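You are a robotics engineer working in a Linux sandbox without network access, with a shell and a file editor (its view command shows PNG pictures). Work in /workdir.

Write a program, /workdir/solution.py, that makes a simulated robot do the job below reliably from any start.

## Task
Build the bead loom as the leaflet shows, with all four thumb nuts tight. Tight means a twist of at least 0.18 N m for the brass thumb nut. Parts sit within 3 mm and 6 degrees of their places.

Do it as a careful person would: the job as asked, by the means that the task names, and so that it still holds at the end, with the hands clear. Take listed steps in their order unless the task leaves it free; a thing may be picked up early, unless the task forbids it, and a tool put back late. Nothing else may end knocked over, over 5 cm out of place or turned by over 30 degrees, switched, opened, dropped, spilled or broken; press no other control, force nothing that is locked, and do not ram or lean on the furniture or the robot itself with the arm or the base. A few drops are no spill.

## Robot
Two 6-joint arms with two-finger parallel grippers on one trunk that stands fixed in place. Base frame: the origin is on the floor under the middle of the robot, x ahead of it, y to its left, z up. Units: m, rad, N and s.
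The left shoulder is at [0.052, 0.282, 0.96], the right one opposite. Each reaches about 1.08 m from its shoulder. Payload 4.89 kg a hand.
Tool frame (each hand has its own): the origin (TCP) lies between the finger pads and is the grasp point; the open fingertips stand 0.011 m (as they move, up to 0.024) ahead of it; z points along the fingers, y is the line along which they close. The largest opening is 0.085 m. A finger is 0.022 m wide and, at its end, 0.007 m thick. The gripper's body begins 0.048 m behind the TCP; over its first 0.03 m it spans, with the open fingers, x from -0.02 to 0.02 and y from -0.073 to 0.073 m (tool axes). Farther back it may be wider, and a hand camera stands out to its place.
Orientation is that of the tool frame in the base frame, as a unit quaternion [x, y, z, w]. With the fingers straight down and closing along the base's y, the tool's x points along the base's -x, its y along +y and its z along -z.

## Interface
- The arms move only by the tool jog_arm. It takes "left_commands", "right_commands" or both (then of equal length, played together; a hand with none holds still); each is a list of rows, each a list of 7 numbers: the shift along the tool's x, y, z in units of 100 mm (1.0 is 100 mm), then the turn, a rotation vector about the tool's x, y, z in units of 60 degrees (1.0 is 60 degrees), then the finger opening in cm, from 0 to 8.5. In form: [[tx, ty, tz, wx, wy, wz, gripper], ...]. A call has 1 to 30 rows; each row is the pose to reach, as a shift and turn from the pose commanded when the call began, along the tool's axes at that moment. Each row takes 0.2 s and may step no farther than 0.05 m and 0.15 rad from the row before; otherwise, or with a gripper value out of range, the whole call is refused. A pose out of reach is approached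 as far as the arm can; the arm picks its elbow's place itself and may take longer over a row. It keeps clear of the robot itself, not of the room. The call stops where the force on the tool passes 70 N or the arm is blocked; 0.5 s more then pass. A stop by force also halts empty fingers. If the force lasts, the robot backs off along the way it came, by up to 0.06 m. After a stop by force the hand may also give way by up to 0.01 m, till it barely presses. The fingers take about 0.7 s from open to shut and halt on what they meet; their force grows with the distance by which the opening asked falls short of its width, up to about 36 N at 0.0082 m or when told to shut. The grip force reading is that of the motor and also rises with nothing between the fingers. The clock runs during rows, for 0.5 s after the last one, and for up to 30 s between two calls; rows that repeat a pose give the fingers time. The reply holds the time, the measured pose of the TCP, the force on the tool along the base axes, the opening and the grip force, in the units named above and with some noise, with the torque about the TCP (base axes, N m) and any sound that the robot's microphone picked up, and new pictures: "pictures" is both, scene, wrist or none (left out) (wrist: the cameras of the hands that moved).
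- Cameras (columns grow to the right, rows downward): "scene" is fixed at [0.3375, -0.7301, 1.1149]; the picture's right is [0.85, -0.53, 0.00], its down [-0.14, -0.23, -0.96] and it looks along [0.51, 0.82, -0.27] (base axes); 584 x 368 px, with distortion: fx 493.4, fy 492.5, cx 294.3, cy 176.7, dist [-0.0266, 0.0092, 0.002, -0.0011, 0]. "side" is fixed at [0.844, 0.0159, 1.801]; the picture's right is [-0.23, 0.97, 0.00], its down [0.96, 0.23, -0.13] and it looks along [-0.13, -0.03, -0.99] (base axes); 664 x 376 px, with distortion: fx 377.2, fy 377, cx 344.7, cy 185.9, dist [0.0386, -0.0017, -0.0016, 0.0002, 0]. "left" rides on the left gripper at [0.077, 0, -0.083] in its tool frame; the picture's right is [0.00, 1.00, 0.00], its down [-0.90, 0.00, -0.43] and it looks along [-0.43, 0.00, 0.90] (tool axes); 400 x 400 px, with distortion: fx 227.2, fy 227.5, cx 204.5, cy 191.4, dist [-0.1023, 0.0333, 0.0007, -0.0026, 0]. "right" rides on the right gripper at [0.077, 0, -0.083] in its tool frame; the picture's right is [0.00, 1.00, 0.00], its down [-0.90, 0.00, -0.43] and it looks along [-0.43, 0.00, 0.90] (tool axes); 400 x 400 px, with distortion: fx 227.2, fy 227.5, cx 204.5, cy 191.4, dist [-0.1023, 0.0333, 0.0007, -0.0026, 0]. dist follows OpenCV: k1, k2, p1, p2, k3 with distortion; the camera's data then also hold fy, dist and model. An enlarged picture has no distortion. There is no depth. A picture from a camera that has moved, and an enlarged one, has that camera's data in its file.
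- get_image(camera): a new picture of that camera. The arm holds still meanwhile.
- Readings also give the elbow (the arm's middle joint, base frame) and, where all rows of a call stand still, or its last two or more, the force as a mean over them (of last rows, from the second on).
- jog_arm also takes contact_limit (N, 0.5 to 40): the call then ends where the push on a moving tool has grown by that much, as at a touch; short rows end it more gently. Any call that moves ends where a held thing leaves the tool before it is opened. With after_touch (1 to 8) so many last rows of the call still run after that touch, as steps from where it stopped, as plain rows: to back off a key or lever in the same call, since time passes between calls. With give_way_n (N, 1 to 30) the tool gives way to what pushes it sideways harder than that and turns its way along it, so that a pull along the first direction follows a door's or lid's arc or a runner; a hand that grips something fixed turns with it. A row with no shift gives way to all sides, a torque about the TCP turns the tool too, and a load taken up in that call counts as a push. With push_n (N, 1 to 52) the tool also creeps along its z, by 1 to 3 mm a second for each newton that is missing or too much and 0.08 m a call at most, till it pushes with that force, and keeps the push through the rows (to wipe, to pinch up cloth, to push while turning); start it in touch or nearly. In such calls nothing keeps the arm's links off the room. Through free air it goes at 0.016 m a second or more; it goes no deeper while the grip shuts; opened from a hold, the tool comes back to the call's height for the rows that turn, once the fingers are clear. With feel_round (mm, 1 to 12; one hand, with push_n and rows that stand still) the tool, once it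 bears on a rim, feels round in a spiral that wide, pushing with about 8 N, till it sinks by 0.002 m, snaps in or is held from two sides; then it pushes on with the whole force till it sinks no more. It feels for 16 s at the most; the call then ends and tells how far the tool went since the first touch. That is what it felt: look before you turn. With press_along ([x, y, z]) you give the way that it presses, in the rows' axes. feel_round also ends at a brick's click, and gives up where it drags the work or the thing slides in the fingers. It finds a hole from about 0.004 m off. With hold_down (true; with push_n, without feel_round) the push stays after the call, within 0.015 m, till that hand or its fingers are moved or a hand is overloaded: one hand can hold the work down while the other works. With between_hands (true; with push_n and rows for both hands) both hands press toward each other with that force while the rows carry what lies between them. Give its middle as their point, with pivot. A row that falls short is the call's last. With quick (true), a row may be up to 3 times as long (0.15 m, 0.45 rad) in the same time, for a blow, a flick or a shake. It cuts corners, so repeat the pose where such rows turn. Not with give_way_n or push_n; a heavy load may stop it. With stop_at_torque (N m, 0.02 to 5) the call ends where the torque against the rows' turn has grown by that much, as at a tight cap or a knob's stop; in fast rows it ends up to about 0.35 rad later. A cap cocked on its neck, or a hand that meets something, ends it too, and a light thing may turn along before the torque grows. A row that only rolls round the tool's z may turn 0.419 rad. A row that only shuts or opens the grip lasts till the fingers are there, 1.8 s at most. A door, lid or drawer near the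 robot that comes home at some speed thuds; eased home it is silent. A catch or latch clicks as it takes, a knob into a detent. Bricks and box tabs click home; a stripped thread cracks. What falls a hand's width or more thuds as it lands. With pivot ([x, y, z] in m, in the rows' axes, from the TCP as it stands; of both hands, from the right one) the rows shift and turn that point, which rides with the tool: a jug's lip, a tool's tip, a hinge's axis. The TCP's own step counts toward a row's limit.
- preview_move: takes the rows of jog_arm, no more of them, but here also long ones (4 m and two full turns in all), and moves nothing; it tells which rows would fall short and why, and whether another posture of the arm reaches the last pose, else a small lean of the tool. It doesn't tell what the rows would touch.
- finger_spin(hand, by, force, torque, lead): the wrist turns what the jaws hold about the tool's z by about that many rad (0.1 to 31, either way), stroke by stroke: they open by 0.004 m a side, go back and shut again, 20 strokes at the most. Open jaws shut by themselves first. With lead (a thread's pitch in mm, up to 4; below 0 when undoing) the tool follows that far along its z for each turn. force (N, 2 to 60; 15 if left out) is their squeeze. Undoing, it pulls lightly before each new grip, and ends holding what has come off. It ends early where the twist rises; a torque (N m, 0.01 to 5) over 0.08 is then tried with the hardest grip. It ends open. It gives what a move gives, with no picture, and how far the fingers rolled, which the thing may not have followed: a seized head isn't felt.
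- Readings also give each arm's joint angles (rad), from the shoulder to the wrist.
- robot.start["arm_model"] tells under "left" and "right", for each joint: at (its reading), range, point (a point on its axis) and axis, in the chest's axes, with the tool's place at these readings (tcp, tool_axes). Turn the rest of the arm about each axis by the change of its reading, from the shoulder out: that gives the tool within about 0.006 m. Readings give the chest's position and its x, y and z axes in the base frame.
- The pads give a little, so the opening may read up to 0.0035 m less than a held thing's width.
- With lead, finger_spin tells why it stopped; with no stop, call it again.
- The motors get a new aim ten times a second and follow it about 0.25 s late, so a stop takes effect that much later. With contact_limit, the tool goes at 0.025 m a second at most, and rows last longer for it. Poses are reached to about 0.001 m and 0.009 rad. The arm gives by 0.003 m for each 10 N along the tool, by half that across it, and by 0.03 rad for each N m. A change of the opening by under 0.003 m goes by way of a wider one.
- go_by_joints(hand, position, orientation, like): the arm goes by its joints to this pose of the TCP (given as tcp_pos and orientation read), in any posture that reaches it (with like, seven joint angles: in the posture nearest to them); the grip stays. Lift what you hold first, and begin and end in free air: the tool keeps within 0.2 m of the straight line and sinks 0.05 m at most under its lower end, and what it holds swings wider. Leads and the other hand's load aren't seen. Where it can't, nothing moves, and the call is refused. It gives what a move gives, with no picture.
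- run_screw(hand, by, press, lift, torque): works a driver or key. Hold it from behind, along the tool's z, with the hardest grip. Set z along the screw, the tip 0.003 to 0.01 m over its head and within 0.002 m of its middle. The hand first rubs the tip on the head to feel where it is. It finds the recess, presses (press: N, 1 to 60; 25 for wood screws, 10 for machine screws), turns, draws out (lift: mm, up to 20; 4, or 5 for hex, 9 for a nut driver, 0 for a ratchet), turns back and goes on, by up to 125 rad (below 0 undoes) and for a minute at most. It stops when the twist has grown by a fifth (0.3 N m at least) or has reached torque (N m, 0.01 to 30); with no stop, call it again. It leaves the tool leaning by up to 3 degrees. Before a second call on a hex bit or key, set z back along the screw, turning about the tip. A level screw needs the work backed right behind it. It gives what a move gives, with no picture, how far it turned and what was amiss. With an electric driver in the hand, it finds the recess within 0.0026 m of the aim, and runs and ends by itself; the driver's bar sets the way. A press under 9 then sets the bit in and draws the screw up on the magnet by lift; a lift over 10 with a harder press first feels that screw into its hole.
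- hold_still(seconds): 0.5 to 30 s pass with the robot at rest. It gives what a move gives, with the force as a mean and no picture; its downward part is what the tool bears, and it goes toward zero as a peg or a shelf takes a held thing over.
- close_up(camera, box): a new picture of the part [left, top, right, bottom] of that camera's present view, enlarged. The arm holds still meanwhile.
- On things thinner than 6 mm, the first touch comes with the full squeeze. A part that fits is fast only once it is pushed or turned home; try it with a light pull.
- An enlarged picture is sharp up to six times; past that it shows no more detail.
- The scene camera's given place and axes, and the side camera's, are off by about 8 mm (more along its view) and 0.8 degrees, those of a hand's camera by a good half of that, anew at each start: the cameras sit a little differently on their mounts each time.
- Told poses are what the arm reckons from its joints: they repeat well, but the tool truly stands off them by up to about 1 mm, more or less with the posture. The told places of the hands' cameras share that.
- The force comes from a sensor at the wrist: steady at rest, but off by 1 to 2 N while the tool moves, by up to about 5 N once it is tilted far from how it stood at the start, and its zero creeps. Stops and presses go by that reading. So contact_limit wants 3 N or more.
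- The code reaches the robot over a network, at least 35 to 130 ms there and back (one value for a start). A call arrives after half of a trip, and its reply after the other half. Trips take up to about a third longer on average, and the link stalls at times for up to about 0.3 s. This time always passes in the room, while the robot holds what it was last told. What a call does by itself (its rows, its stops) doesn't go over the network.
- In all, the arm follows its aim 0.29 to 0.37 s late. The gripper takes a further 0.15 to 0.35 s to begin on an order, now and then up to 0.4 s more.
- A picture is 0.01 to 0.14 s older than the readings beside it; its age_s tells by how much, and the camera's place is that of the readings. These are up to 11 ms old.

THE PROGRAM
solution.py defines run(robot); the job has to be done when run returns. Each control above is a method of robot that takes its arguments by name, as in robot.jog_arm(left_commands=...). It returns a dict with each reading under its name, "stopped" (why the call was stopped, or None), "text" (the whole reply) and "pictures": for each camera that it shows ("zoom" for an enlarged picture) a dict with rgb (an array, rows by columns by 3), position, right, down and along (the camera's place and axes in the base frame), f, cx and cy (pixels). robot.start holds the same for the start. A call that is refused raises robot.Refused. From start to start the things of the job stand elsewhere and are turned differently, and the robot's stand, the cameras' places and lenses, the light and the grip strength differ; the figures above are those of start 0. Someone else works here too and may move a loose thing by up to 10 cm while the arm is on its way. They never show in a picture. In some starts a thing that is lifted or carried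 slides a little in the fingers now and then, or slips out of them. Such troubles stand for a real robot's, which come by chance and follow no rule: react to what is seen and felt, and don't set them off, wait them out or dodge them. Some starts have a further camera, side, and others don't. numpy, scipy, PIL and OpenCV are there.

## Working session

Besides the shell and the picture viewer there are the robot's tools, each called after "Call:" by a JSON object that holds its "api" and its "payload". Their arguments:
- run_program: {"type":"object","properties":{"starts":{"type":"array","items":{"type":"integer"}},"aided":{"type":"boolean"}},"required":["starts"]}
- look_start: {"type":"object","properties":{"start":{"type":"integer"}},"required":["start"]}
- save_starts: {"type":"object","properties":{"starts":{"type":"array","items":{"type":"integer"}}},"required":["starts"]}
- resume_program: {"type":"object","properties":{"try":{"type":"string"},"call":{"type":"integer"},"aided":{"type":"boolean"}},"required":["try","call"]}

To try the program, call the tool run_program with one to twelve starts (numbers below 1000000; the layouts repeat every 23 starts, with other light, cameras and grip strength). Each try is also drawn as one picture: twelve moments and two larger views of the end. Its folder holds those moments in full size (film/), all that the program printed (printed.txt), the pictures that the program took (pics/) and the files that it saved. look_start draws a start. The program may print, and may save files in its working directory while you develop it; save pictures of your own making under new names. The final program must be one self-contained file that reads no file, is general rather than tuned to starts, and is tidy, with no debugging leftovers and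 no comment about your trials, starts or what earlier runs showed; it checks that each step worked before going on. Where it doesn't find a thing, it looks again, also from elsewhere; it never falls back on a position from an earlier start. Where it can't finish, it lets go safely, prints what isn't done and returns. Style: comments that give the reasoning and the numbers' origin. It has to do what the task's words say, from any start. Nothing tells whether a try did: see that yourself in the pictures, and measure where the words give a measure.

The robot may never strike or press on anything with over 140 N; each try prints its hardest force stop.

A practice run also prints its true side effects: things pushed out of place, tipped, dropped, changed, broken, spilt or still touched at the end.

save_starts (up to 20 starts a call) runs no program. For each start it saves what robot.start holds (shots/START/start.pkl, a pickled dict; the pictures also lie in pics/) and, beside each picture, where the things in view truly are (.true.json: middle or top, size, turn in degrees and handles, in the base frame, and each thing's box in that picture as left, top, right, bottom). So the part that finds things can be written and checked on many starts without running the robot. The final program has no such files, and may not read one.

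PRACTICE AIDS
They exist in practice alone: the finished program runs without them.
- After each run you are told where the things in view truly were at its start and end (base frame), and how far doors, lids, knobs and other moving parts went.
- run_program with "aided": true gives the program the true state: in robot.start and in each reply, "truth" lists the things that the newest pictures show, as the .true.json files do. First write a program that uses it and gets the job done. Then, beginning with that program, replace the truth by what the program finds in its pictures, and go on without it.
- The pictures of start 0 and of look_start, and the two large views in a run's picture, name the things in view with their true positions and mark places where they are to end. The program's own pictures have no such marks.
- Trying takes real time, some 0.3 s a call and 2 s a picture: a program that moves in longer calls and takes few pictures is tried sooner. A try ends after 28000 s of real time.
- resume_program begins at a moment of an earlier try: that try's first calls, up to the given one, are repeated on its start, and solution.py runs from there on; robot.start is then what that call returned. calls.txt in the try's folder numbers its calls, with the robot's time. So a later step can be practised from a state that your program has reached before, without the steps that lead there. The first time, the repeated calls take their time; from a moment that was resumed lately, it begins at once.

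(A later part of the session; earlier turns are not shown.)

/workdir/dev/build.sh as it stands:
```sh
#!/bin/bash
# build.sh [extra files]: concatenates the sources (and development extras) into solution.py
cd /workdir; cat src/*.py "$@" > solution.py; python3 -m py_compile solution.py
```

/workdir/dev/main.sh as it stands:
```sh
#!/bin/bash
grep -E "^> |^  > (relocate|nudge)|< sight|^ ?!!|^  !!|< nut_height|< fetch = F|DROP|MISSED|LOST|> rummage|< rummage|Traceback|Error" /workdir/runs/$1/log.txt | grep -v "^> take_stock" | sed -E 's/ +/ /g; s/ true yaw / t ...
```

```bash
cd /workdir; dev/main.sh 034_start52 170 | sed -n 1,200p | grep -v "^    [a-z]" | awk '!seen[$0]++' | head -90
```

```text
> free_hands
> move_base T[775. 66.4 751. ]/89.9/0.0
 < sight = T[751.2 82.4 760. ]/87.2/0.0 err [0.2 0.4 1. ] ty 87.0 tilt 0
 !! the left arm was stopped (stopped in row 8 (left hand): the held thing left the tool; the commanded pose is now the measured one)
 < sight = T[751. 82.1 760. ]/87.1/0.0 err [-0. 0.1 1. ] ty 87.0 tilt 0
 < sight = T[750.6 493.9 750. ]/-0.1/0.0 err [-0.4 -0.1 1. ] ty 180.0 tilt 0
 < sight = T[767.5 -32.6 758. ]/6.2/0.0 err [-0.5 -0.6 1. ] ty 97.0 tilt 0
 < sight = T[ 769.7 -325. 748. ]/-5.2/0.0 err [-0.3 0. 1. ] ty 74.0 tilt 0
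 > relocate [left base@[875.3 73.7 751. ] yaw 89.8 tilt 0.0 s=0.81 err [ 0.3 -1.3 1. ] ty -90.0 tilt 0 cost 0.00 lean 0.00]
 < sight = T[875.2 75.2 751. ]/90.1/0.0 err [0.2 0.2 1. ] ty -90.0 tilt 0
 < sight = T[773.1 66.9 751. ]/91.5/0.0 err [0.1 0.9 1. ] ty -88.0 tilt 0
> fetch [left dish@[750.6 493.9 750. ] yaw -0.1 tilt 0.0 s=0.83 err [-0.4 -0.1 1. ] ty 180.0 tilt 0 cost 0.00 lean 0.00]
 < sight = T[750.9 494.1 750. ]/-0.3/0.0 err [-0.1 0.1 1. ] ty 180.0 tilt 0
> insert [left dish@[750.9 494.1 750. ] yaw -0.3 tilt 0.0 s=0.83 err [ -0.1 1.1 -11. ] ty 180.0 tilt 0 cost 0.00 lean 0.00] 0
> fetch [left side@[810.4 264.7 776. ] yaw -0.1 tilt 0.0 s=0.82 err [ 0.4 -0.3 1. ] ty 0.0 tilt 0 cost 0.00 lean 0.00]
 < sight = T[810.8 264.9 776. ]/0.0/0.0 err [ 0.8 -0.1 1. ] ty 0.0 tilt 0
> insert [left side@[810.8 264.9 776. ] yaw 0.0 tilt 0.0 s=0.82 err [ 0.8 0.9 -11. ] ty 0.0 tilt 0 cost 0.00 lean 0.00] 1
> fetch [left side@[810.3 319.7 776. ] yaw -0.0 tilt 0.0 s=0.81 err [ 0.3 -0.3 1. ] ty 0.0 tilt 0 cost 0.00 lean 0.00]
 < sight = T[810. 319.7 776. ]/0.0/0.0 err [-0. -0.3 1. ] ty 0.0 tilt 0
> insert [left side@[810. 319.7 776. ] yaw 0.0 tilt 0.0 s=0.81 err [ -0. 0.7 -12. ] ty 0.0 tilt 0 cost 0.00 lean 0.00] 2
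> fetch [left roller@[884.1 384.1 767. ] yaw -0.4 tilt 0.0 s=0.75 err [-0.9 0.1 1. ] ty -90.0 tilt 15 cost 0.00 lean 0.00]
 < sight = T[885.6 384.1 767. ]/-0.0/0.0 err [0.6 0.1 1. ] ty -90.0 tilt 15
> insert [left roller@[885.6 384.1 767. ] yaw -0.0 tilt 0.0 s=0.75 err [ 0.6 1.1 -11. ] ty -90.0 tilt 14 cost 0.00 lean 0.00] 3
> fetch [left roller@[750.2 384. 767. ] yaw 0.5 tilt 0.0 s=0.73 err [0.2 0. 1. ] ty -90.0 tilt 15 cost 0.00 lean 0.00]
 < sight = T[750.1 384. 767. ]/-0.1/0.0 err [ 0.1 -0. 1. ] ty -90.0 tilt 15
> insert [left roller@[750.1 384. 767. ] yaw -0.1 tilt 0.0 s=0.73 err [ 0.1 1. -11. ] ty -90.0 tilt 14 cost 0.00 lean 0.00] 4
> fetch [right coil bar@[ 749.3 -231.3 767. ] yaw 0.3 tilt 0.0 s=0.69 err [-0.7 -0.3 1. ] ty -90.0 tilt 15 cost 0.00 lean 0.00]
 < sight = T[ 749.5 -231.6 767. ]/-0.1/0.0 err [-0.5 -0.6 1. ] ty -90.0 tilt 15
> insert [right coil bar@[ 749.5 -231.6 767. ] yaw -0.1 tilt 0.0 s=0.69 err [ -0.5 -1.6 -11. ] ty -90.0 tilt 23 cost 0.00 lean 0.00] 5
> fetch [right coil bar@[ 882.7 -228.8 767. ] yaw -2.7 tilt 0.0 s=0.60 err [-2.3 2.2 1. ] ty -90.0 tilt 15 cost 0.00 lean 0.00]
 < sight = T[ 884.5 -231.5 767. ]/-0.1/0.0 err [-0.5 -0.5 1. ] ty -90.0 tilt 15
> insert [right coil bar@[ 884.5 -231.5 767. ] yaw -0.1 tilt 0.0 s=0.60 err [ -0.5 -0.5 -12. ] ty -90.0 tilt 20 cost 0.00 lean 0.00] 6
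> fetch [right rail@[ 810. -165.8 763. ] yaw -0.1 tilt 0.0 s=0.82 err [ 0. -0.8 1. ] ty 0.0 tilt 0 cost 0.00 lean 0.00]
 < sight = T[ 809.9 -166.1 763. ]/-0.1/0.0 err [-0.1 -1.1 1. ] ty 0.0 tilt 0
> insert [right rail@[ 809.9 -166.1 763. ] yaw -0.1 tilt 0.0 s=0.82 err [ -0.1 -0.1 -12. ] ty 0.0 tilt 0 cost 0.00 lean 0.00] 7
> fetch [right rail@[ 810. -116. 763.] yaw -0.1 tilt 0.0 s=0.86 err [ 0. -1. 1.] ty 0.0 tilt 0 cost 0.25 lean 0.00]
 < sight = T[ 809.8 -115.9 763. ]/-0.1/0.0 err [-0.2 -0.9 1. ] ty 0.0 tilt 0
> insert [right rail@[ 809.8 -115.9 763. ] yaw -0.1 tilt 0.0 s=0.86 err [ -0.2 -0.9 -11. ] ty 0.0 tilt 0 cost 0.25 lean 0.00] 8
> fetch [right nut@[661.8 41.6 758. ] yaw -3.7 tilt 0.0 s=0.80 err [-0.2 -0.4 1. ] ty 22.0 tilt 0 cost 0.00 lean 0.00]
 !! the nut is not where it was expected
> fetch [right nut@[ 769.1 -324.2 748. ] yaw 6.5 tilt 0.0 s=0.82 err [-0.9 0.8 1. ] ty 74.0 tilt 0 cost 0.00 lean 0.00]
 < sight = T[ 769.8 -324.8 748. ]/3.6/0.0 err [-0.2 0.2 1. ] ty 74.0 tilt 0
> start_nut [right nut@[ 769.8 -324.8 748. ] yaw 3.6 tilt 0.0 s=0.82 err [ -0.2 -0.8 -11. ] ty 74.0 tilt 1 cost 0.00 lean 0.00] 9
 !! the right arm was stopped (stopped in row 7 (right hand): the held thing left the tool; the commanded pose is now the measured one)
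> fetch [left nut@[668.4 179.7 758. ] yaw -8.7 tilt 0.0 s=0.82 err [ 0.4 -0.3 1. ] ty -20.0 tilt 0 cost 0.70 lean 0.00]
 < sight = T[668.1 180.1 758. ]/8.2/0.0 err [0.1 0.1 1. ] ty -20.0 tilt 0
> start_nut [left nut@[668.1 180.1 758. ] yaw 8.2 tilt 0.0 s=0.82 err [ 0.1 1.1 -11. ] ty -21.0 tilt 0 cost 0.70 lean 0.00] 9
> fetch [right nut@[668.4 179.4 758. ] yaw 0.8 tilt 0.0 s=0.79 err [-0.6 0.4 1. ] ty -23.0 tilt 0 cost 1.20 lean 0.00]
 < sight = T[668.4 178.9 758. ]/-3.4/0.0 err [-0.6 -0.1 1. ] ty -23.0 tilt 0
> start_nut [right nut@[668.4 178.9 758. ] yaw -3.4 tilt 0.0 s=0.79 err [ 0.4 -1.1 -11. ] ty -23.0 tilt 1 cost 1.20 lean 0.00] 9
 < nut_height = -0.0009 
> fetch [left nut@[684. 62.8 758. ] yaw 10.3 tilt 0.0 s=0.77 err [-0. -0.2 1. ] ty 22.0 tilt 0 cost 0.00 lean 0.00]
 < sight = T[683.8 62.8 758. ]/6.6/0.0 err [-0.2 -0.2 1. ] ty 22.0 tilt 0
> start_nut [left nut@[683.8 62.8 758. ] yaw 6.6 tilt 0.0 s=0.77 err [ -0.2 0.8 -11. ] ty 21.0 tilt 1 cost 0.00 lean 0.00] 10
 !! the left arm was stopped (stopped in row 7 (left hand): the held thing left the tool; the commanded pose is now the measured one)
> fetch [left nut@[684. 68.7 758. ] yaw 2.8 tilt 0.0 s=0.78 err [ 0. -0.3 1. ] ty -27.0 tilt 0 cost 0.70 lean 0.00]
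 < sight = T[684.3 68.9 758. ]/-0.7/0.0 err [ 0.3 -0.1 1. ] ty -27.0 tilt 0
> start_nut [left nut@[684.3 68.9 758. ] yaw -0.7 tilt 0.0 s=0.78 err [ 0.3 -0.1 -11. ] ty -27.0 tilt 1 cost 0.70 lean 0.00] 10
 < nut_height = -0.0005 
> fetch [right nut@[ 766.7 -331.6 748. ] yaw -9.0 tilt 0.0 s=0.89 err [-0.3 0.4 1. ] ty 61.0 tilt 0 cost 0.00 lean 0.00]
 < sight = T[ 767. -331.6 748. ]/-3.1/0.0 err [0. 0.4 1. ] ty 61.0 tilt 0
> start_nut [right nut@[ 767. -331.6 748. ] yaw -3.1 tilt 0.0 s=0.89 err [ 0. -0.6 -11. ] ty 61.0 tilt 1 cost 0.00 lean 0.00] 11
 !! the nut has tilted in the fingers
 < sight = T[680.3 14.4 758. ]/12.9/0.0 err [ 0.3 -0.6 1. ] ty 85.0 tilt 0
> fetch [right nut@[680. 13.8 758. ] yaw -3.6 tilt 0.0 s=0.80 err [ 0. -1.2 1. ] ty 85.0 tilt 0 cost 0.70 lean 0.00]
 < sight = T[679.8 14.3 758. ]/4.4/0.0 err [-0.2 -0.7 1. ] ty 85.0 tilt 0
> start_nut [right nut@[679.8 14.3 758. ] yaw 4.4 tilt 0.0 s=0.80 err [ -0.2 -0.7 -11. ] ty 85.0 tilt 1 cost 0.70 lean 0.00] 11
 < nut_height = -0.0010 
> fetch [right nut@[627.8 -83.7 748. ] yaw -3.8 tilt 0.0 s=0.82 err [-0.2 -0.7 1. ] ty -165.0 tilt 0 cost 0.00 lean 0.00]
 < sight = T[628.1 -83.7 748. ]/-2.0/0.0 err [ 0.1 -0.7 1. ] ty -165.0 tilt 0
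> start_nut [right nut@[628.1 -83.7 748. ] yaw -2.0 tilt 0.0 s=0.82 err [ 0.1 1.3 -11. ] ty -165.0 tilt 0 cost 0.00 lean 0.00] 12
 < nut_height = -0.0012 
 !! the right arm did not arrive
```

```bash
cd /workdir && dev/build.sh && awk 'length>120' solution.py | wc -l; python3 -m pyflakes solution.py 2>&1 | head; sed -n 1,45p solution.py; grep -n -i -E "\b(trial|start [0-9]|run [0-9]|earlier|debug|todo|truth|open\(|pickle)" solution.py | cut -c1-150
```

```text
0
python3.13: No module named pyflakes
"""Builds the bead loom as its leaflet shows: dish, sides, rollers, coil bars, cap rails and four thumb nuts.

The hand cameras survey the board, and each part is found by its colour and then fitted to the pictures' edges
with a model of its shape. A planner picks the arm and the grip that have reach and room. Every part is looked at
again just before it is gripped, lined up with the loom in one picture, lowered by feel and seen to be in place.
Whatever goes wrong raises Trouble; the hands are then freed, the board is surveyed anew and the work goes on.

The sections build on each other: poses, part models, pictures, finding things, arms, planning, the job.
"""
import copy
import itertools
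from collections import Counter, namedtuple
from functools import cached_property, lru_cache

import cv2
import numpy as np
from scipy.ndimage import map_coordinates
from scipy.optimize import linprog
from scipy.spatial import cKDTree
from scipy.spatial.transform import Rotation

MM = 1e-3
X, Y, Z = np.eye(3)


# ---------------------------------------------------------------- rigid poses
def turn(vector):
    return Rotation.from_rotvec(vector).as_matrix()


def turn_vector(matrix):
    return Rotation.from_matrix(matrix[:3, :3]).as_rotvec()


def pose(position=(0, 0, 0), axes=np.eye(3)):
    result = np.eye(4)
    result[:3, :3], result[:3, 3] = axes, position
    return result


def shift(x=0.0, y=0.0, z=0.0):
    return pose((x, y, z))


def at_height(frame, z):
845:            trial = Thing(shape, frame)
846:            fit(trial, views, freedom, reaches, [self.board, *others])
847:            return Thing(shape, pose(trial.position, tidy_axes(shape, trial.frame[:3, :3])), trial.support)
849:        def sight(trial):
850:            return unit(np.mean([unit(view.eye - trial.position) for view in views], axis=0))
852:        def rested(trial, freedom):
854:            rise = self.rest(shape, trial.frame)[2, 3] - trial.position[2]
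855:            return attempt(pose(sight(trial) * rise / sight(trial)[2]) @ trial.frame, freedom, (2, 1.2, 0.8))
858:            trial = rested(attempt(self.rest(shape, pose(position, axes)), LEVEL, (7, 2)), LEVEL)
859:            if trial.room([self.board]) < -1.5 * MM:
860:                trial.support *= 0.7  # there is no room for it to lie flat beside the board
861:            return trial
863:        def aloft(trial):
865:            return trial.position[2] - self.rest(shape, trial.frame)[2, 3] > 5.5 * MM
867:        def landed(trial):
869:            skin = apply(trial.frame, shape.skin)
870:            way = -0.02 * sight(trial)
872:            return attempt(pose(free * way) @ trial.frame, FREE * [1, 1, 0.03, 1, 1, 1], (2, 1.2, 0.8))
874:        def grounded(trial):
877:                level = levelled(trial.frame[:3, :3])
878:                if gap(pose(axes=level), pose(axes=trial.frame[:3, :3]))[1] < (0.17 if shape is NUT else 0.08):
879:                    return lying(trial.position, level)
880:                trial = rested(trial, FREE * [1, 1, 0.03, 1, 1, 1])
881:            return trial
897:            trial = attempt(frame, FREE, (5 if fallen else 3, 3, 2, 1, 0.8))
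898:            if aloft(trial):
899:                trial = landed(trial)
900:            if not aloft(trial):
901:                trial = grounded(trial)
902:            if trial.support > max(best.support, flat.support + 0.06):
903:                best = trial
1657:        site, trials = self.site, []
1663:            trials.append(Thing(make_loom(site.filled), frame))
1664:            fit(trials[-1], views, 2 * LEVEL, (reach, 4))
1665:            fit(trials[-1], views, LEVEL / 2, (5, 1.5, 1, 0.6))
1666:        best = max(trials, key=lambda trial: trial.support)
1787:        held, trials = self.held[arm], []
1793:            trials.append(part)
1794:        part = trials[bool(trials[1].support > trials[0].support + 0.12)]
```

Call:
{"api": "run_program", "payload": {"starts": [20,21,22,230,231,232], "aided": false}}

```text
start 20: the program ran to its end; ended at 890 s after 401 calls; force stops 0; side effects: none; picture: runs/035_start20/film.png
truly, at the start (base frame, m): bead loom base middle [0.875, -0.025, 0.792], turned -90.0 degrees; teal bead dish middle [0.661, 0.022, 0.759], turned -74.0 degrees; notched loom side middle [0.81, 0.165, 0.775], turned 0.0 degrees; loom cap rail middle [0.81, -0.215, 0.762], turned 0.0 degrees; warp roller middle [0.885, 0.284, 0.766], turned -90.0 degrees; coil bar middle [0.885, -0.331, 0.766], turned -90.0 degrees; notched loom side middle [0.81, 0.22, 0.775], turned 0.0 degrees; loom cap rail middle [0.81, -0.265, 0.762], turned 0.0 degrees; warp roller middle [0.75, 0.284, 0.766], turned -90.0 degrees; coil bar middle [0.75, -0.331, 0.766], turned -90.0 degrees; brass thumb nut middle [0.72, -0.171, 0.757], turned -95.0 degrees; brass thumb nut middle [0.864, -0.406, 0.747], turned 84.0 degrees; brass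 thumb nut middle [0.786, -0.025, 0.757], turned 49.0 degrees; brass thumb nut middle [0.805, -0.396, 0.749], turned -37.0 degrees; blue bead board middle [0.81, -0.025, 0.753], turned -90.0 degrees
truly, at the end (base frame, m): bead loom base middle [0.805, -0.02, 0.792], turned -91.0 degrees; teal bead dish middle [0.804, -0.02, 0.776], turned -91.0 degrees; notched loom side middle [0.765, -0.019, 0.792], turned -91.0 degrees; loom cap rail middle [0.765, -0.019, 0.821], turned 89.0 degrees; warp roller middle [0.808, 0.092, 0.791], turned -91.0 degrees; coil bar middle [0.807, 0.06, 0.811], turned -91.0 degrees; notched loom side middle [0.845, -0.021, 0.792], turned -91.0 degrees; loom cap rail middle [0.845, -0.021, 0.821], turned 89.0 degrees; warp roller middle [0.804, -0.132, 0.791], turned -91.0 degrees; coil bar middle [0.804, -0.099, 0.811], turned -91.0 degrees; brass thumb nut middle [0.844, -0.071, 0.833], turned 11.0 degrees; brass thumb nut middle [0.766, 0.031, 0.833], turned -34.0 degrees; brass thumb nut middle [0.846, 0.029, 0.833], turned -163.0 degrees; brass thumb nut middle [0.764, -0.069, 0.833], turned -178.0 degrees
The loom is built and all four nuts are tight.

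start 21: the program ran to its end; ended at 979 s after 404 calls; force stops 0; side effects: none; picture: runs/035_start21/film.png
truly, at the start (base frame, m): bead loom base middle [0.875, -0.025, 0.792], turned -90.0 degrees; teal bead dish middle [0.745, 0.057, 0.759], turned -112.0 degrees; notched loom side middle [0.81, 0.165, 0.775], turned 0.0 degrees; loom cap rail middle [0.81, -0.215, 0.762], turned 0.0 degrees; warp roller middle [0.885, 0.284, 0.766], turned -90.0 degrees; coil bar middle [0.885, -0.331, 0.766], turned -90.0 degrees; notched loom side middle [0.833, 0.199, 0.775], turned 1.0 degrees; loom cap rail middle [0.81, -0.265, 0.762], turned 0.0 degrees; warp roller middle [0.75, 0.284, 0.766], turned -90.0 degrees; coil bar middle [0.75, -0.331, 0.766], turned -90.0 degrees; brass thumb nut middle [0.7, -0.096, 0.757], turned -13.0 degrees; brass thumb nut middle [0.636, -0.183, 0.751], turned -102.0 degrees; brass thumb nut middle [0.923, -0.407, 0.747], turned 11.0 degrees; brass thumb nut middle [0.636, -0.03, 0.75], turned 130.0 degrees
truly, at the end (base frame, m): bead loom base middle [0.804, -0.02, 0.792], turned -92.0 degrees; teal bead dish middle [0.804, -0.02, 0.776], turned -92.0 degrees; notched loom side middle [0.844, -0.021, 0.792], turned -92.0 degrees; loom cap rail middle [0.764, -0.019, 0.821], turned 88.0 degrees; warp roller middle [0.801, -0.132, 0.791], turned -92.0 degrees; coil bar middle [0.803, -0.1, 0.811], turned -92.0 degrees; notched loom side middle [0.764, -0.019, 0.792], turned -92.0 degrees; loom cap rail middle [0.844, -0.021, 0.821], turned 88.0 degrees; warp roller middle [0.807, 0.092, 0.791], turned -92.0 degrees; coil bar middle [0.806, 0.06, 0.811], turned -92.0 degrees; brass thumb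 nut middle [0.845, 0.029, 0.833], turned 129.0 degrees; brass thumb nut middle [0.762, -0.069, 0.833], turned 55.0 degrees; brass thumb nut middle [0.842, -0.071, 0.833], turned -115.0 degrees; brass thumb nut middle [0.765, 0.031, 0.833], turned -58.0 degrees
Trouble: the dish is not where it was expected.
The loom is built and all four nuts are tight.

start 22: the program ran to its end; ended at 845 s after 369 calls; force stops 0; side effects: none; picture: runs/035_start22/film.png
truly, at the start (base frame, m): bead loom base middle [0.925, -0.025, 0.792], turned -90.0 degrees; teal bead dish middle [0.767, 0.003, 0.759], turned 1.0 degrees; notched loom side middle [0.86, 0.165, 0.775], turned 0.0 degrees; loom cap rail middle [0.86, -0.215, 0.762], turned 0.0 degrees; warp roller middle [0.935, 0.284, 0.766], turned -90.0 degrees; coil bar middle [0.935, -0.331, 0.766], turned -90.0 degrees; notched loom side middle [0.945, 0.377, 0.765], turned -2.0 degrees; loom cap rail middle [0.86, -0.265, 0.762], turned 0.0 degrees; warp roller middle [0.8, 0.284, 0.766], turned -90.0 degrees; coil bar middle [0.8, -0.331, 0.766], turned -90.0 degrees; brass thumb nut middle [0.679, -0.154, 0.747], turned 96.0 degrees; brass thumb nut middle [0.752, -0.402, 0.747], turned -10.0 degrees; brass thumb nut middle [0.687, 0.173, 0.751], turned -23.0 degrees; brass thumb nut middle [0.687, -0.318, 0.751], turned -116.0 degrees; blue bead board middle [0.86, -0.025, 0.753], turned -90.0 degrees
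truly, at the end (base frame, m): bead loom base middle [0.805, -0.02, 0.792], turned -90.0 degrees; teal bead dish middle [0.804, -0.019, 0.776], turned -90.0 degrees; notched loom side middle [0.765, -0.02, 0.792], turned -90.0 degrees; loom cap rail middle [0.765, -0.019, 0.821], turned 90.0 degrees; warp roller middle [0.806, -0.132, 0.791], turned -90.0 degrees; coil bar middle [0.806, -0.1, 0.811], turned -90.0 degrees; notched loom side middle [0.845, -0.02, 0.792], turned -90.0 degrees; loom cap rail middle [0.845, -0.019, 0.821], turned 90.0 degrees; warp roller middle [0.806, 0.092, 0.791], turned -90.0 degrees; coil bar middle [0.806, 0.06, 0.811], turned -90.0 degrees; brass thumb nut middle [0.845, 0.03, 0.833], turned -137.0 degrees; brass thumb nut middle [0.845, -0.07, 0.833], turned -130.0 degrees; brass thumb nut middle [0.765, 0.03, 0.833], turned 99.0 degrees; brass thumb nut middle [0.765, -0.07, 0.833], turned 25.0 degrees
The loom is built and all four nuts are tight.

start 230: the program ran to its end; ended at 843 s after 368 calls; force stops 0; side effects: none; picture: runs/035_start230/film.png
truly, at the start (base frame, m): bead loom base middle [0.875, 0.025, 0.792], turned -90.0 degrees; teal bead dish middle [0.698, 0.022, 0.759], turned 77.0 degrees; notched loom side middle [0.81, 0.215, 0.775], turned 0.0 degrees; loom cap rail middle [0.81, -0.165, 0.762], turned 0.0 degrees; warp roller middle [0.885, 0.334, 0.766], turned -90.0 degrees; coil bar middle [0.885, -0.281, 0.766], turned -90.0 degrees; notched loom side middle [0.81, 0.27, 0.775], turned 0.0 degrees; loom cap rail middle [0.81, -0.215, 0.762], turned 0.0 degrees; warp roller middle [0.75, 0.334, 0.766], turned -90.0 degrees; coil bar middle [0.75, -0.281,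 0.766], turned -90.0 degrees; brass thumb nut middle [0.769, -0.048, 0.757], turned -61.0 degrees; brass thumb nut middle [0.635, -0.099, 0.749], turned -35.0 degrees; brass thumb nut middle [0.748, -0.11, 0.757], turned 47.0 degrees; brass thumb nut middle [0.63, -0.033, 0.747], turned 70.0 degrees; blue bead board middle [0.81, 0.025, 0.753], turned -90.0 degrees
truly, at the end (base frame, m): bead loom base middle [0.805, 0.016, 0.792], turned -90.0 degrees; teal bead dish middle [0.805, 0.016, 0.776], turned 90.0 degrees; notched loom side middle [0.765, 0.016, 0.792], turned -90.0 degrees; loom cap rail middle [0.765, 0.017, 0.821], turned 90.0 degrees; warp roller middle [0.806, -0.095, 0.791], turned -90.0 degrees; coil bar middle [0.806, -0.063, 0.811], turned -90.0 degrees; notched loom side middle [0.845, 0.016, 0.792], turned -90.0 degrees; loom cap rail middle [0.845, 0.017, 0.821], turned 90.0 degrees; warp roller middle [0.806, 0.128, 0.791], turned -90.0 degrees; coil bar middle [0.804, 0.096, 0.811], turned -90.0 degrees; brass thumb nut middle [0.845, -0.033, 0.833], turned 82.0 degrees; brass thumb nut middle [0.764, 0.066, 0.833], turned 117.0 degrees; brass thumb nut middle [0.844, 0.067, 0.833], turned -161.0 degrees; brass thumb nut middle [0.765, -0.034, 0.833], turned -128.0 degrees
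The loom is built and all four nuts are tight.

start 231: the program ran to its end; ended at 836 s after 390 calls; force stops 0; side effects: none; picture: runs/035_start231/film.png
truly, at the start (base frame, m): bead loom base middle [0.922, 0.031, 0.792], turned -90.0 degrees; teal bead dish middle [0.776, 0.038, 0.759], turned 28.0 degrees; notched loom side middle [0.857, 0.221, 0.775], turned 0.0 degrees; loom cap rail middle [0.858, -0.159, 0.762], turned 0.0 degrees; warp roller middle [0.932, 0.34, 0.766], turned -90.0 degrees; coil bar middle [0.933, -0.275, 0.766], turned -90.0 degrees; notched loom side middle [0.788, 0.293, 0.775], turned -177.0 degrees; loom cap rail middle [0.858, -0.209, 0.762], turned 0.0 degrees; warp roller middle [0.797, 0.34, 0.766], turned -90.0 degrees; coil bar middle [0.798, -0.275, 0.766], turned -90.0 degrees; brass thumb nut middle [0.746, -0.114, 0.757], turned -69.0 degrees; brass thumb nut middle [0.815, -0.119, 0.757], turned 51.0 degrees; brass thumb nut middle [0.85, -0.315, 0.757], turned -63.0 degrees; brass thumb nut middle [0.699, 0.122, 0.757], turned 2.0 degrees
truly, at the end (base frame, m): bead loom base middle [0.781, 0.05, 0.792], turned -91.0 degrees; teal bead dish middle [0.782, 0.05, 0.776], turned -91.0 degrees; notched loom side middle [0.741, 0.05, 0.792], turned -91.0 degrees; loom cap rail middle [0.742, 0.051, 0.821], turned 89.0 degrees; warp roller middle [0.78, -0.062, 0.791], turned -91.0 degrees; coil bar middle [0.78, -0.03, 0.811], turned -91.0 degrees; notched loom side middle [0.822, 0.049, 0.792], turned 89.0 degrees; loom cap rail middle [0.821, 0.049, 0.821], turned 88.0 degrees; warp roller middle [0.784, 0.162, 0.791], turned -91.0 degrees; coil bar middle [0.783, 0.13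, 0.811], turned -91.0 degrees; brass thumb nut middle [0.742, 0.101, 0.833], turned 126.0 degrees; brass thumb nut middle [0.821, -0.001, 0.833], turned 149.0 degrees; brass thumb nut middle [0.741, 0.001, 0.833], turned 126.0 degrees; brass thumb nut middle [0.822, 0.099, 0.833], turned 133.0 degrees
The loom is built and all four nuts are tight.

start 232: the program ran to its end; ended at 802 s after 375 calls; force stops 0; side effects: none; picture: runs/035_start232/film.png
truly, at the start (base frame, m): bead loom base middle [0.672, 0.566, 0.792], turned -45.0 degrees; teal bead dish middle [0.52, 0.52, 0.759], turned -45.0 degrees; notched loom side middle [0.491, 0.654, 0.775], turned 45.0 degrees; loom cap rail middle [0.76, 0.385, 0.762], turned 45.0 degrees; warp roller middle [0.46, 0.791, 0.766], turned -45.0 degrees; coil bar middle [0.895, 0.356, 0.766], turned -45.0 degrees; notched loom side middle [0.387, 0.659, 0.775], turned 45.0 degrees; loom cap rail middle [0.795, 0.35, 0.762], turned 45.0 degrees; warp roller middle [0.365, 0.696, 0.766], turned -45.0 degrees; coil bar middle [0.8, 0.261, 0.766], turned -45.0 degrees; brass thumb nut middle [0.669, 0.355, 0.757], turned -149.0 degrees; brass thumb nut middle [0.573, 0.296, 0.747], turned 41.0 degrees; brass thumb nut middle [0.467, 0.409, 0.747], turned 28.0 degrees; brass thumb nut middle [0.799, 0.195, 0.757], turned 78.0 degrees; blue bead board middle [0.626, 0.52, 0.753], turned -45.0 degrees
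truly, at the end (base frame, m): bead loom base middle [0.672, 0.566, 0.792], turned -45.0 degrees; teal bead dish middle [0.672, 0.567, 0.776], turned -45.0 degrees; notched loom side middle [0.644, 0.538, 0.792], turned -45.0 degrees; loom cap rail middle [0.701, 0.594, 0.821], turned -46.0 degrees; warp roller middle [0.595, 0.647, 0.791], turned -45.0 degrees; coil bar middle [0.617, 0.624, 0.811], turned -45.0 degrees; notched loom side middle [0.701, 0.594, 0.792], turned -46.0 degrees; loom cap rail middle [0.643, 0.539, 0.821], turned -45.0 degrees; warp roller middle [0.751, 0.486, 0.791], turned -46.0 degrees; coil bar middle [0.729, 0.51, 0.811], turned -46.0 degrees; brass thumb nut middle [0.666, 0.63, 0.833], turned 44.0 degrees; brass thumb nut middle [0.679, 0.502, 0.833], turned -178.0 degrees; brass thumb nut middle [0.736, 0.558, 0.833], turned 162.0 degrees; brass thumb nut middle [0.609, 0.574, 0.833], turned -99.0 degrees; blue bead board middle [0.626, 0.52, 0.753], turned -45.0 degrees
The loom is built and all four nuts are tight.
```

View /workdir/runs/035_start22/film.png

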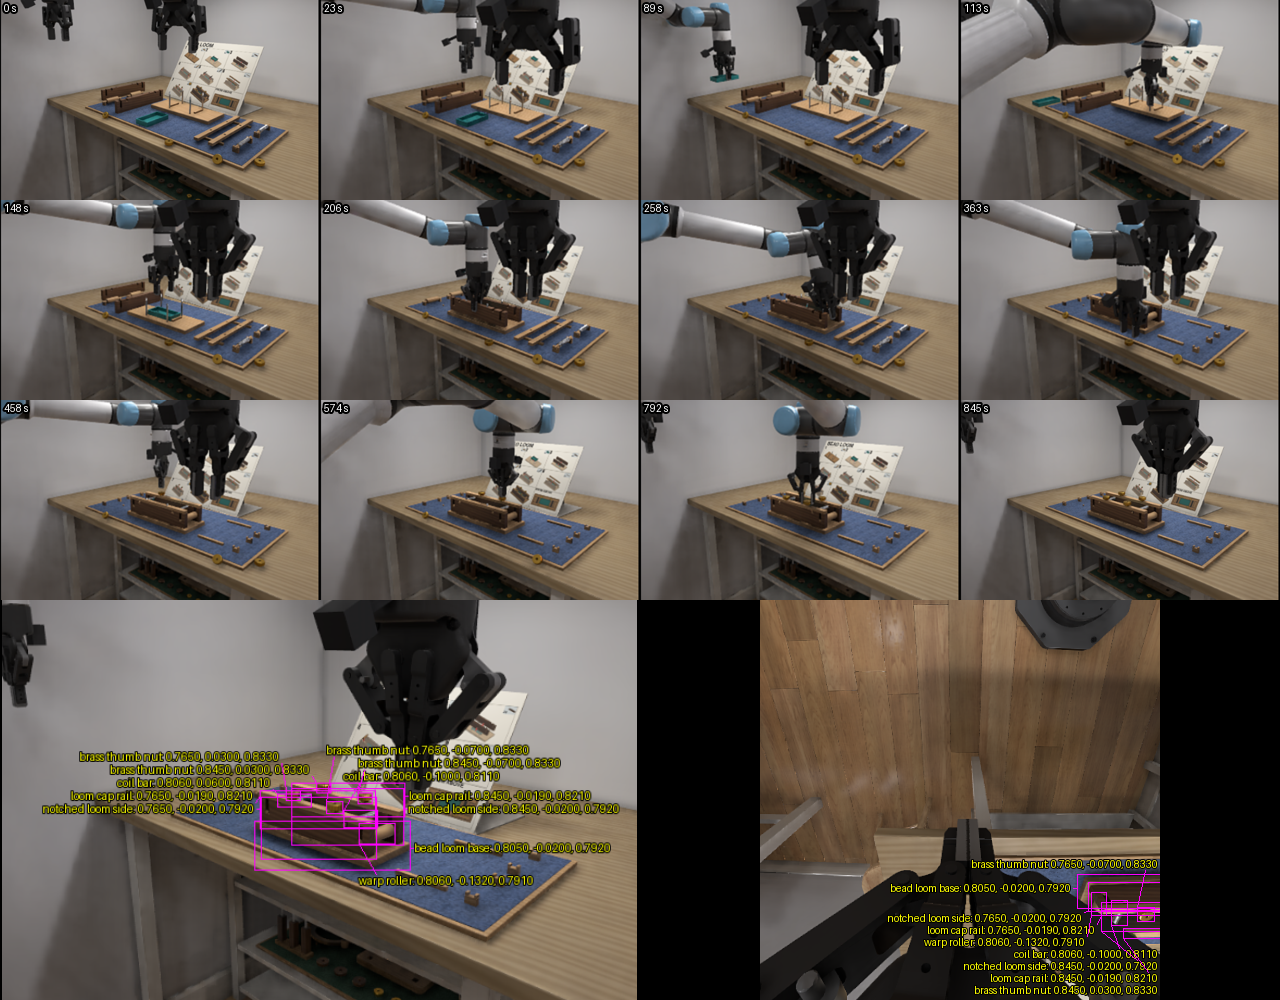

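```bash
cd /workdir; ls runs/035_start22 runs/035_start22/film; cp solution.py dev/solution_035.py; md5sum solution.py
```

```text
runs/035_start22:
calls.txt
film
film.png
pics
printed.txt
solution.py

runs/035_start22/film:
00_0s.png
01_23s.png
02_89s.png
03_113s.png
04_148s.png
05_206s.png
06_258s.png
07_363s.png
08_458s.png
09_574s.png
10_792s.png
11_845s.png
f1ddc8eace546a79e610ef778b53d1d8  solution.py
```

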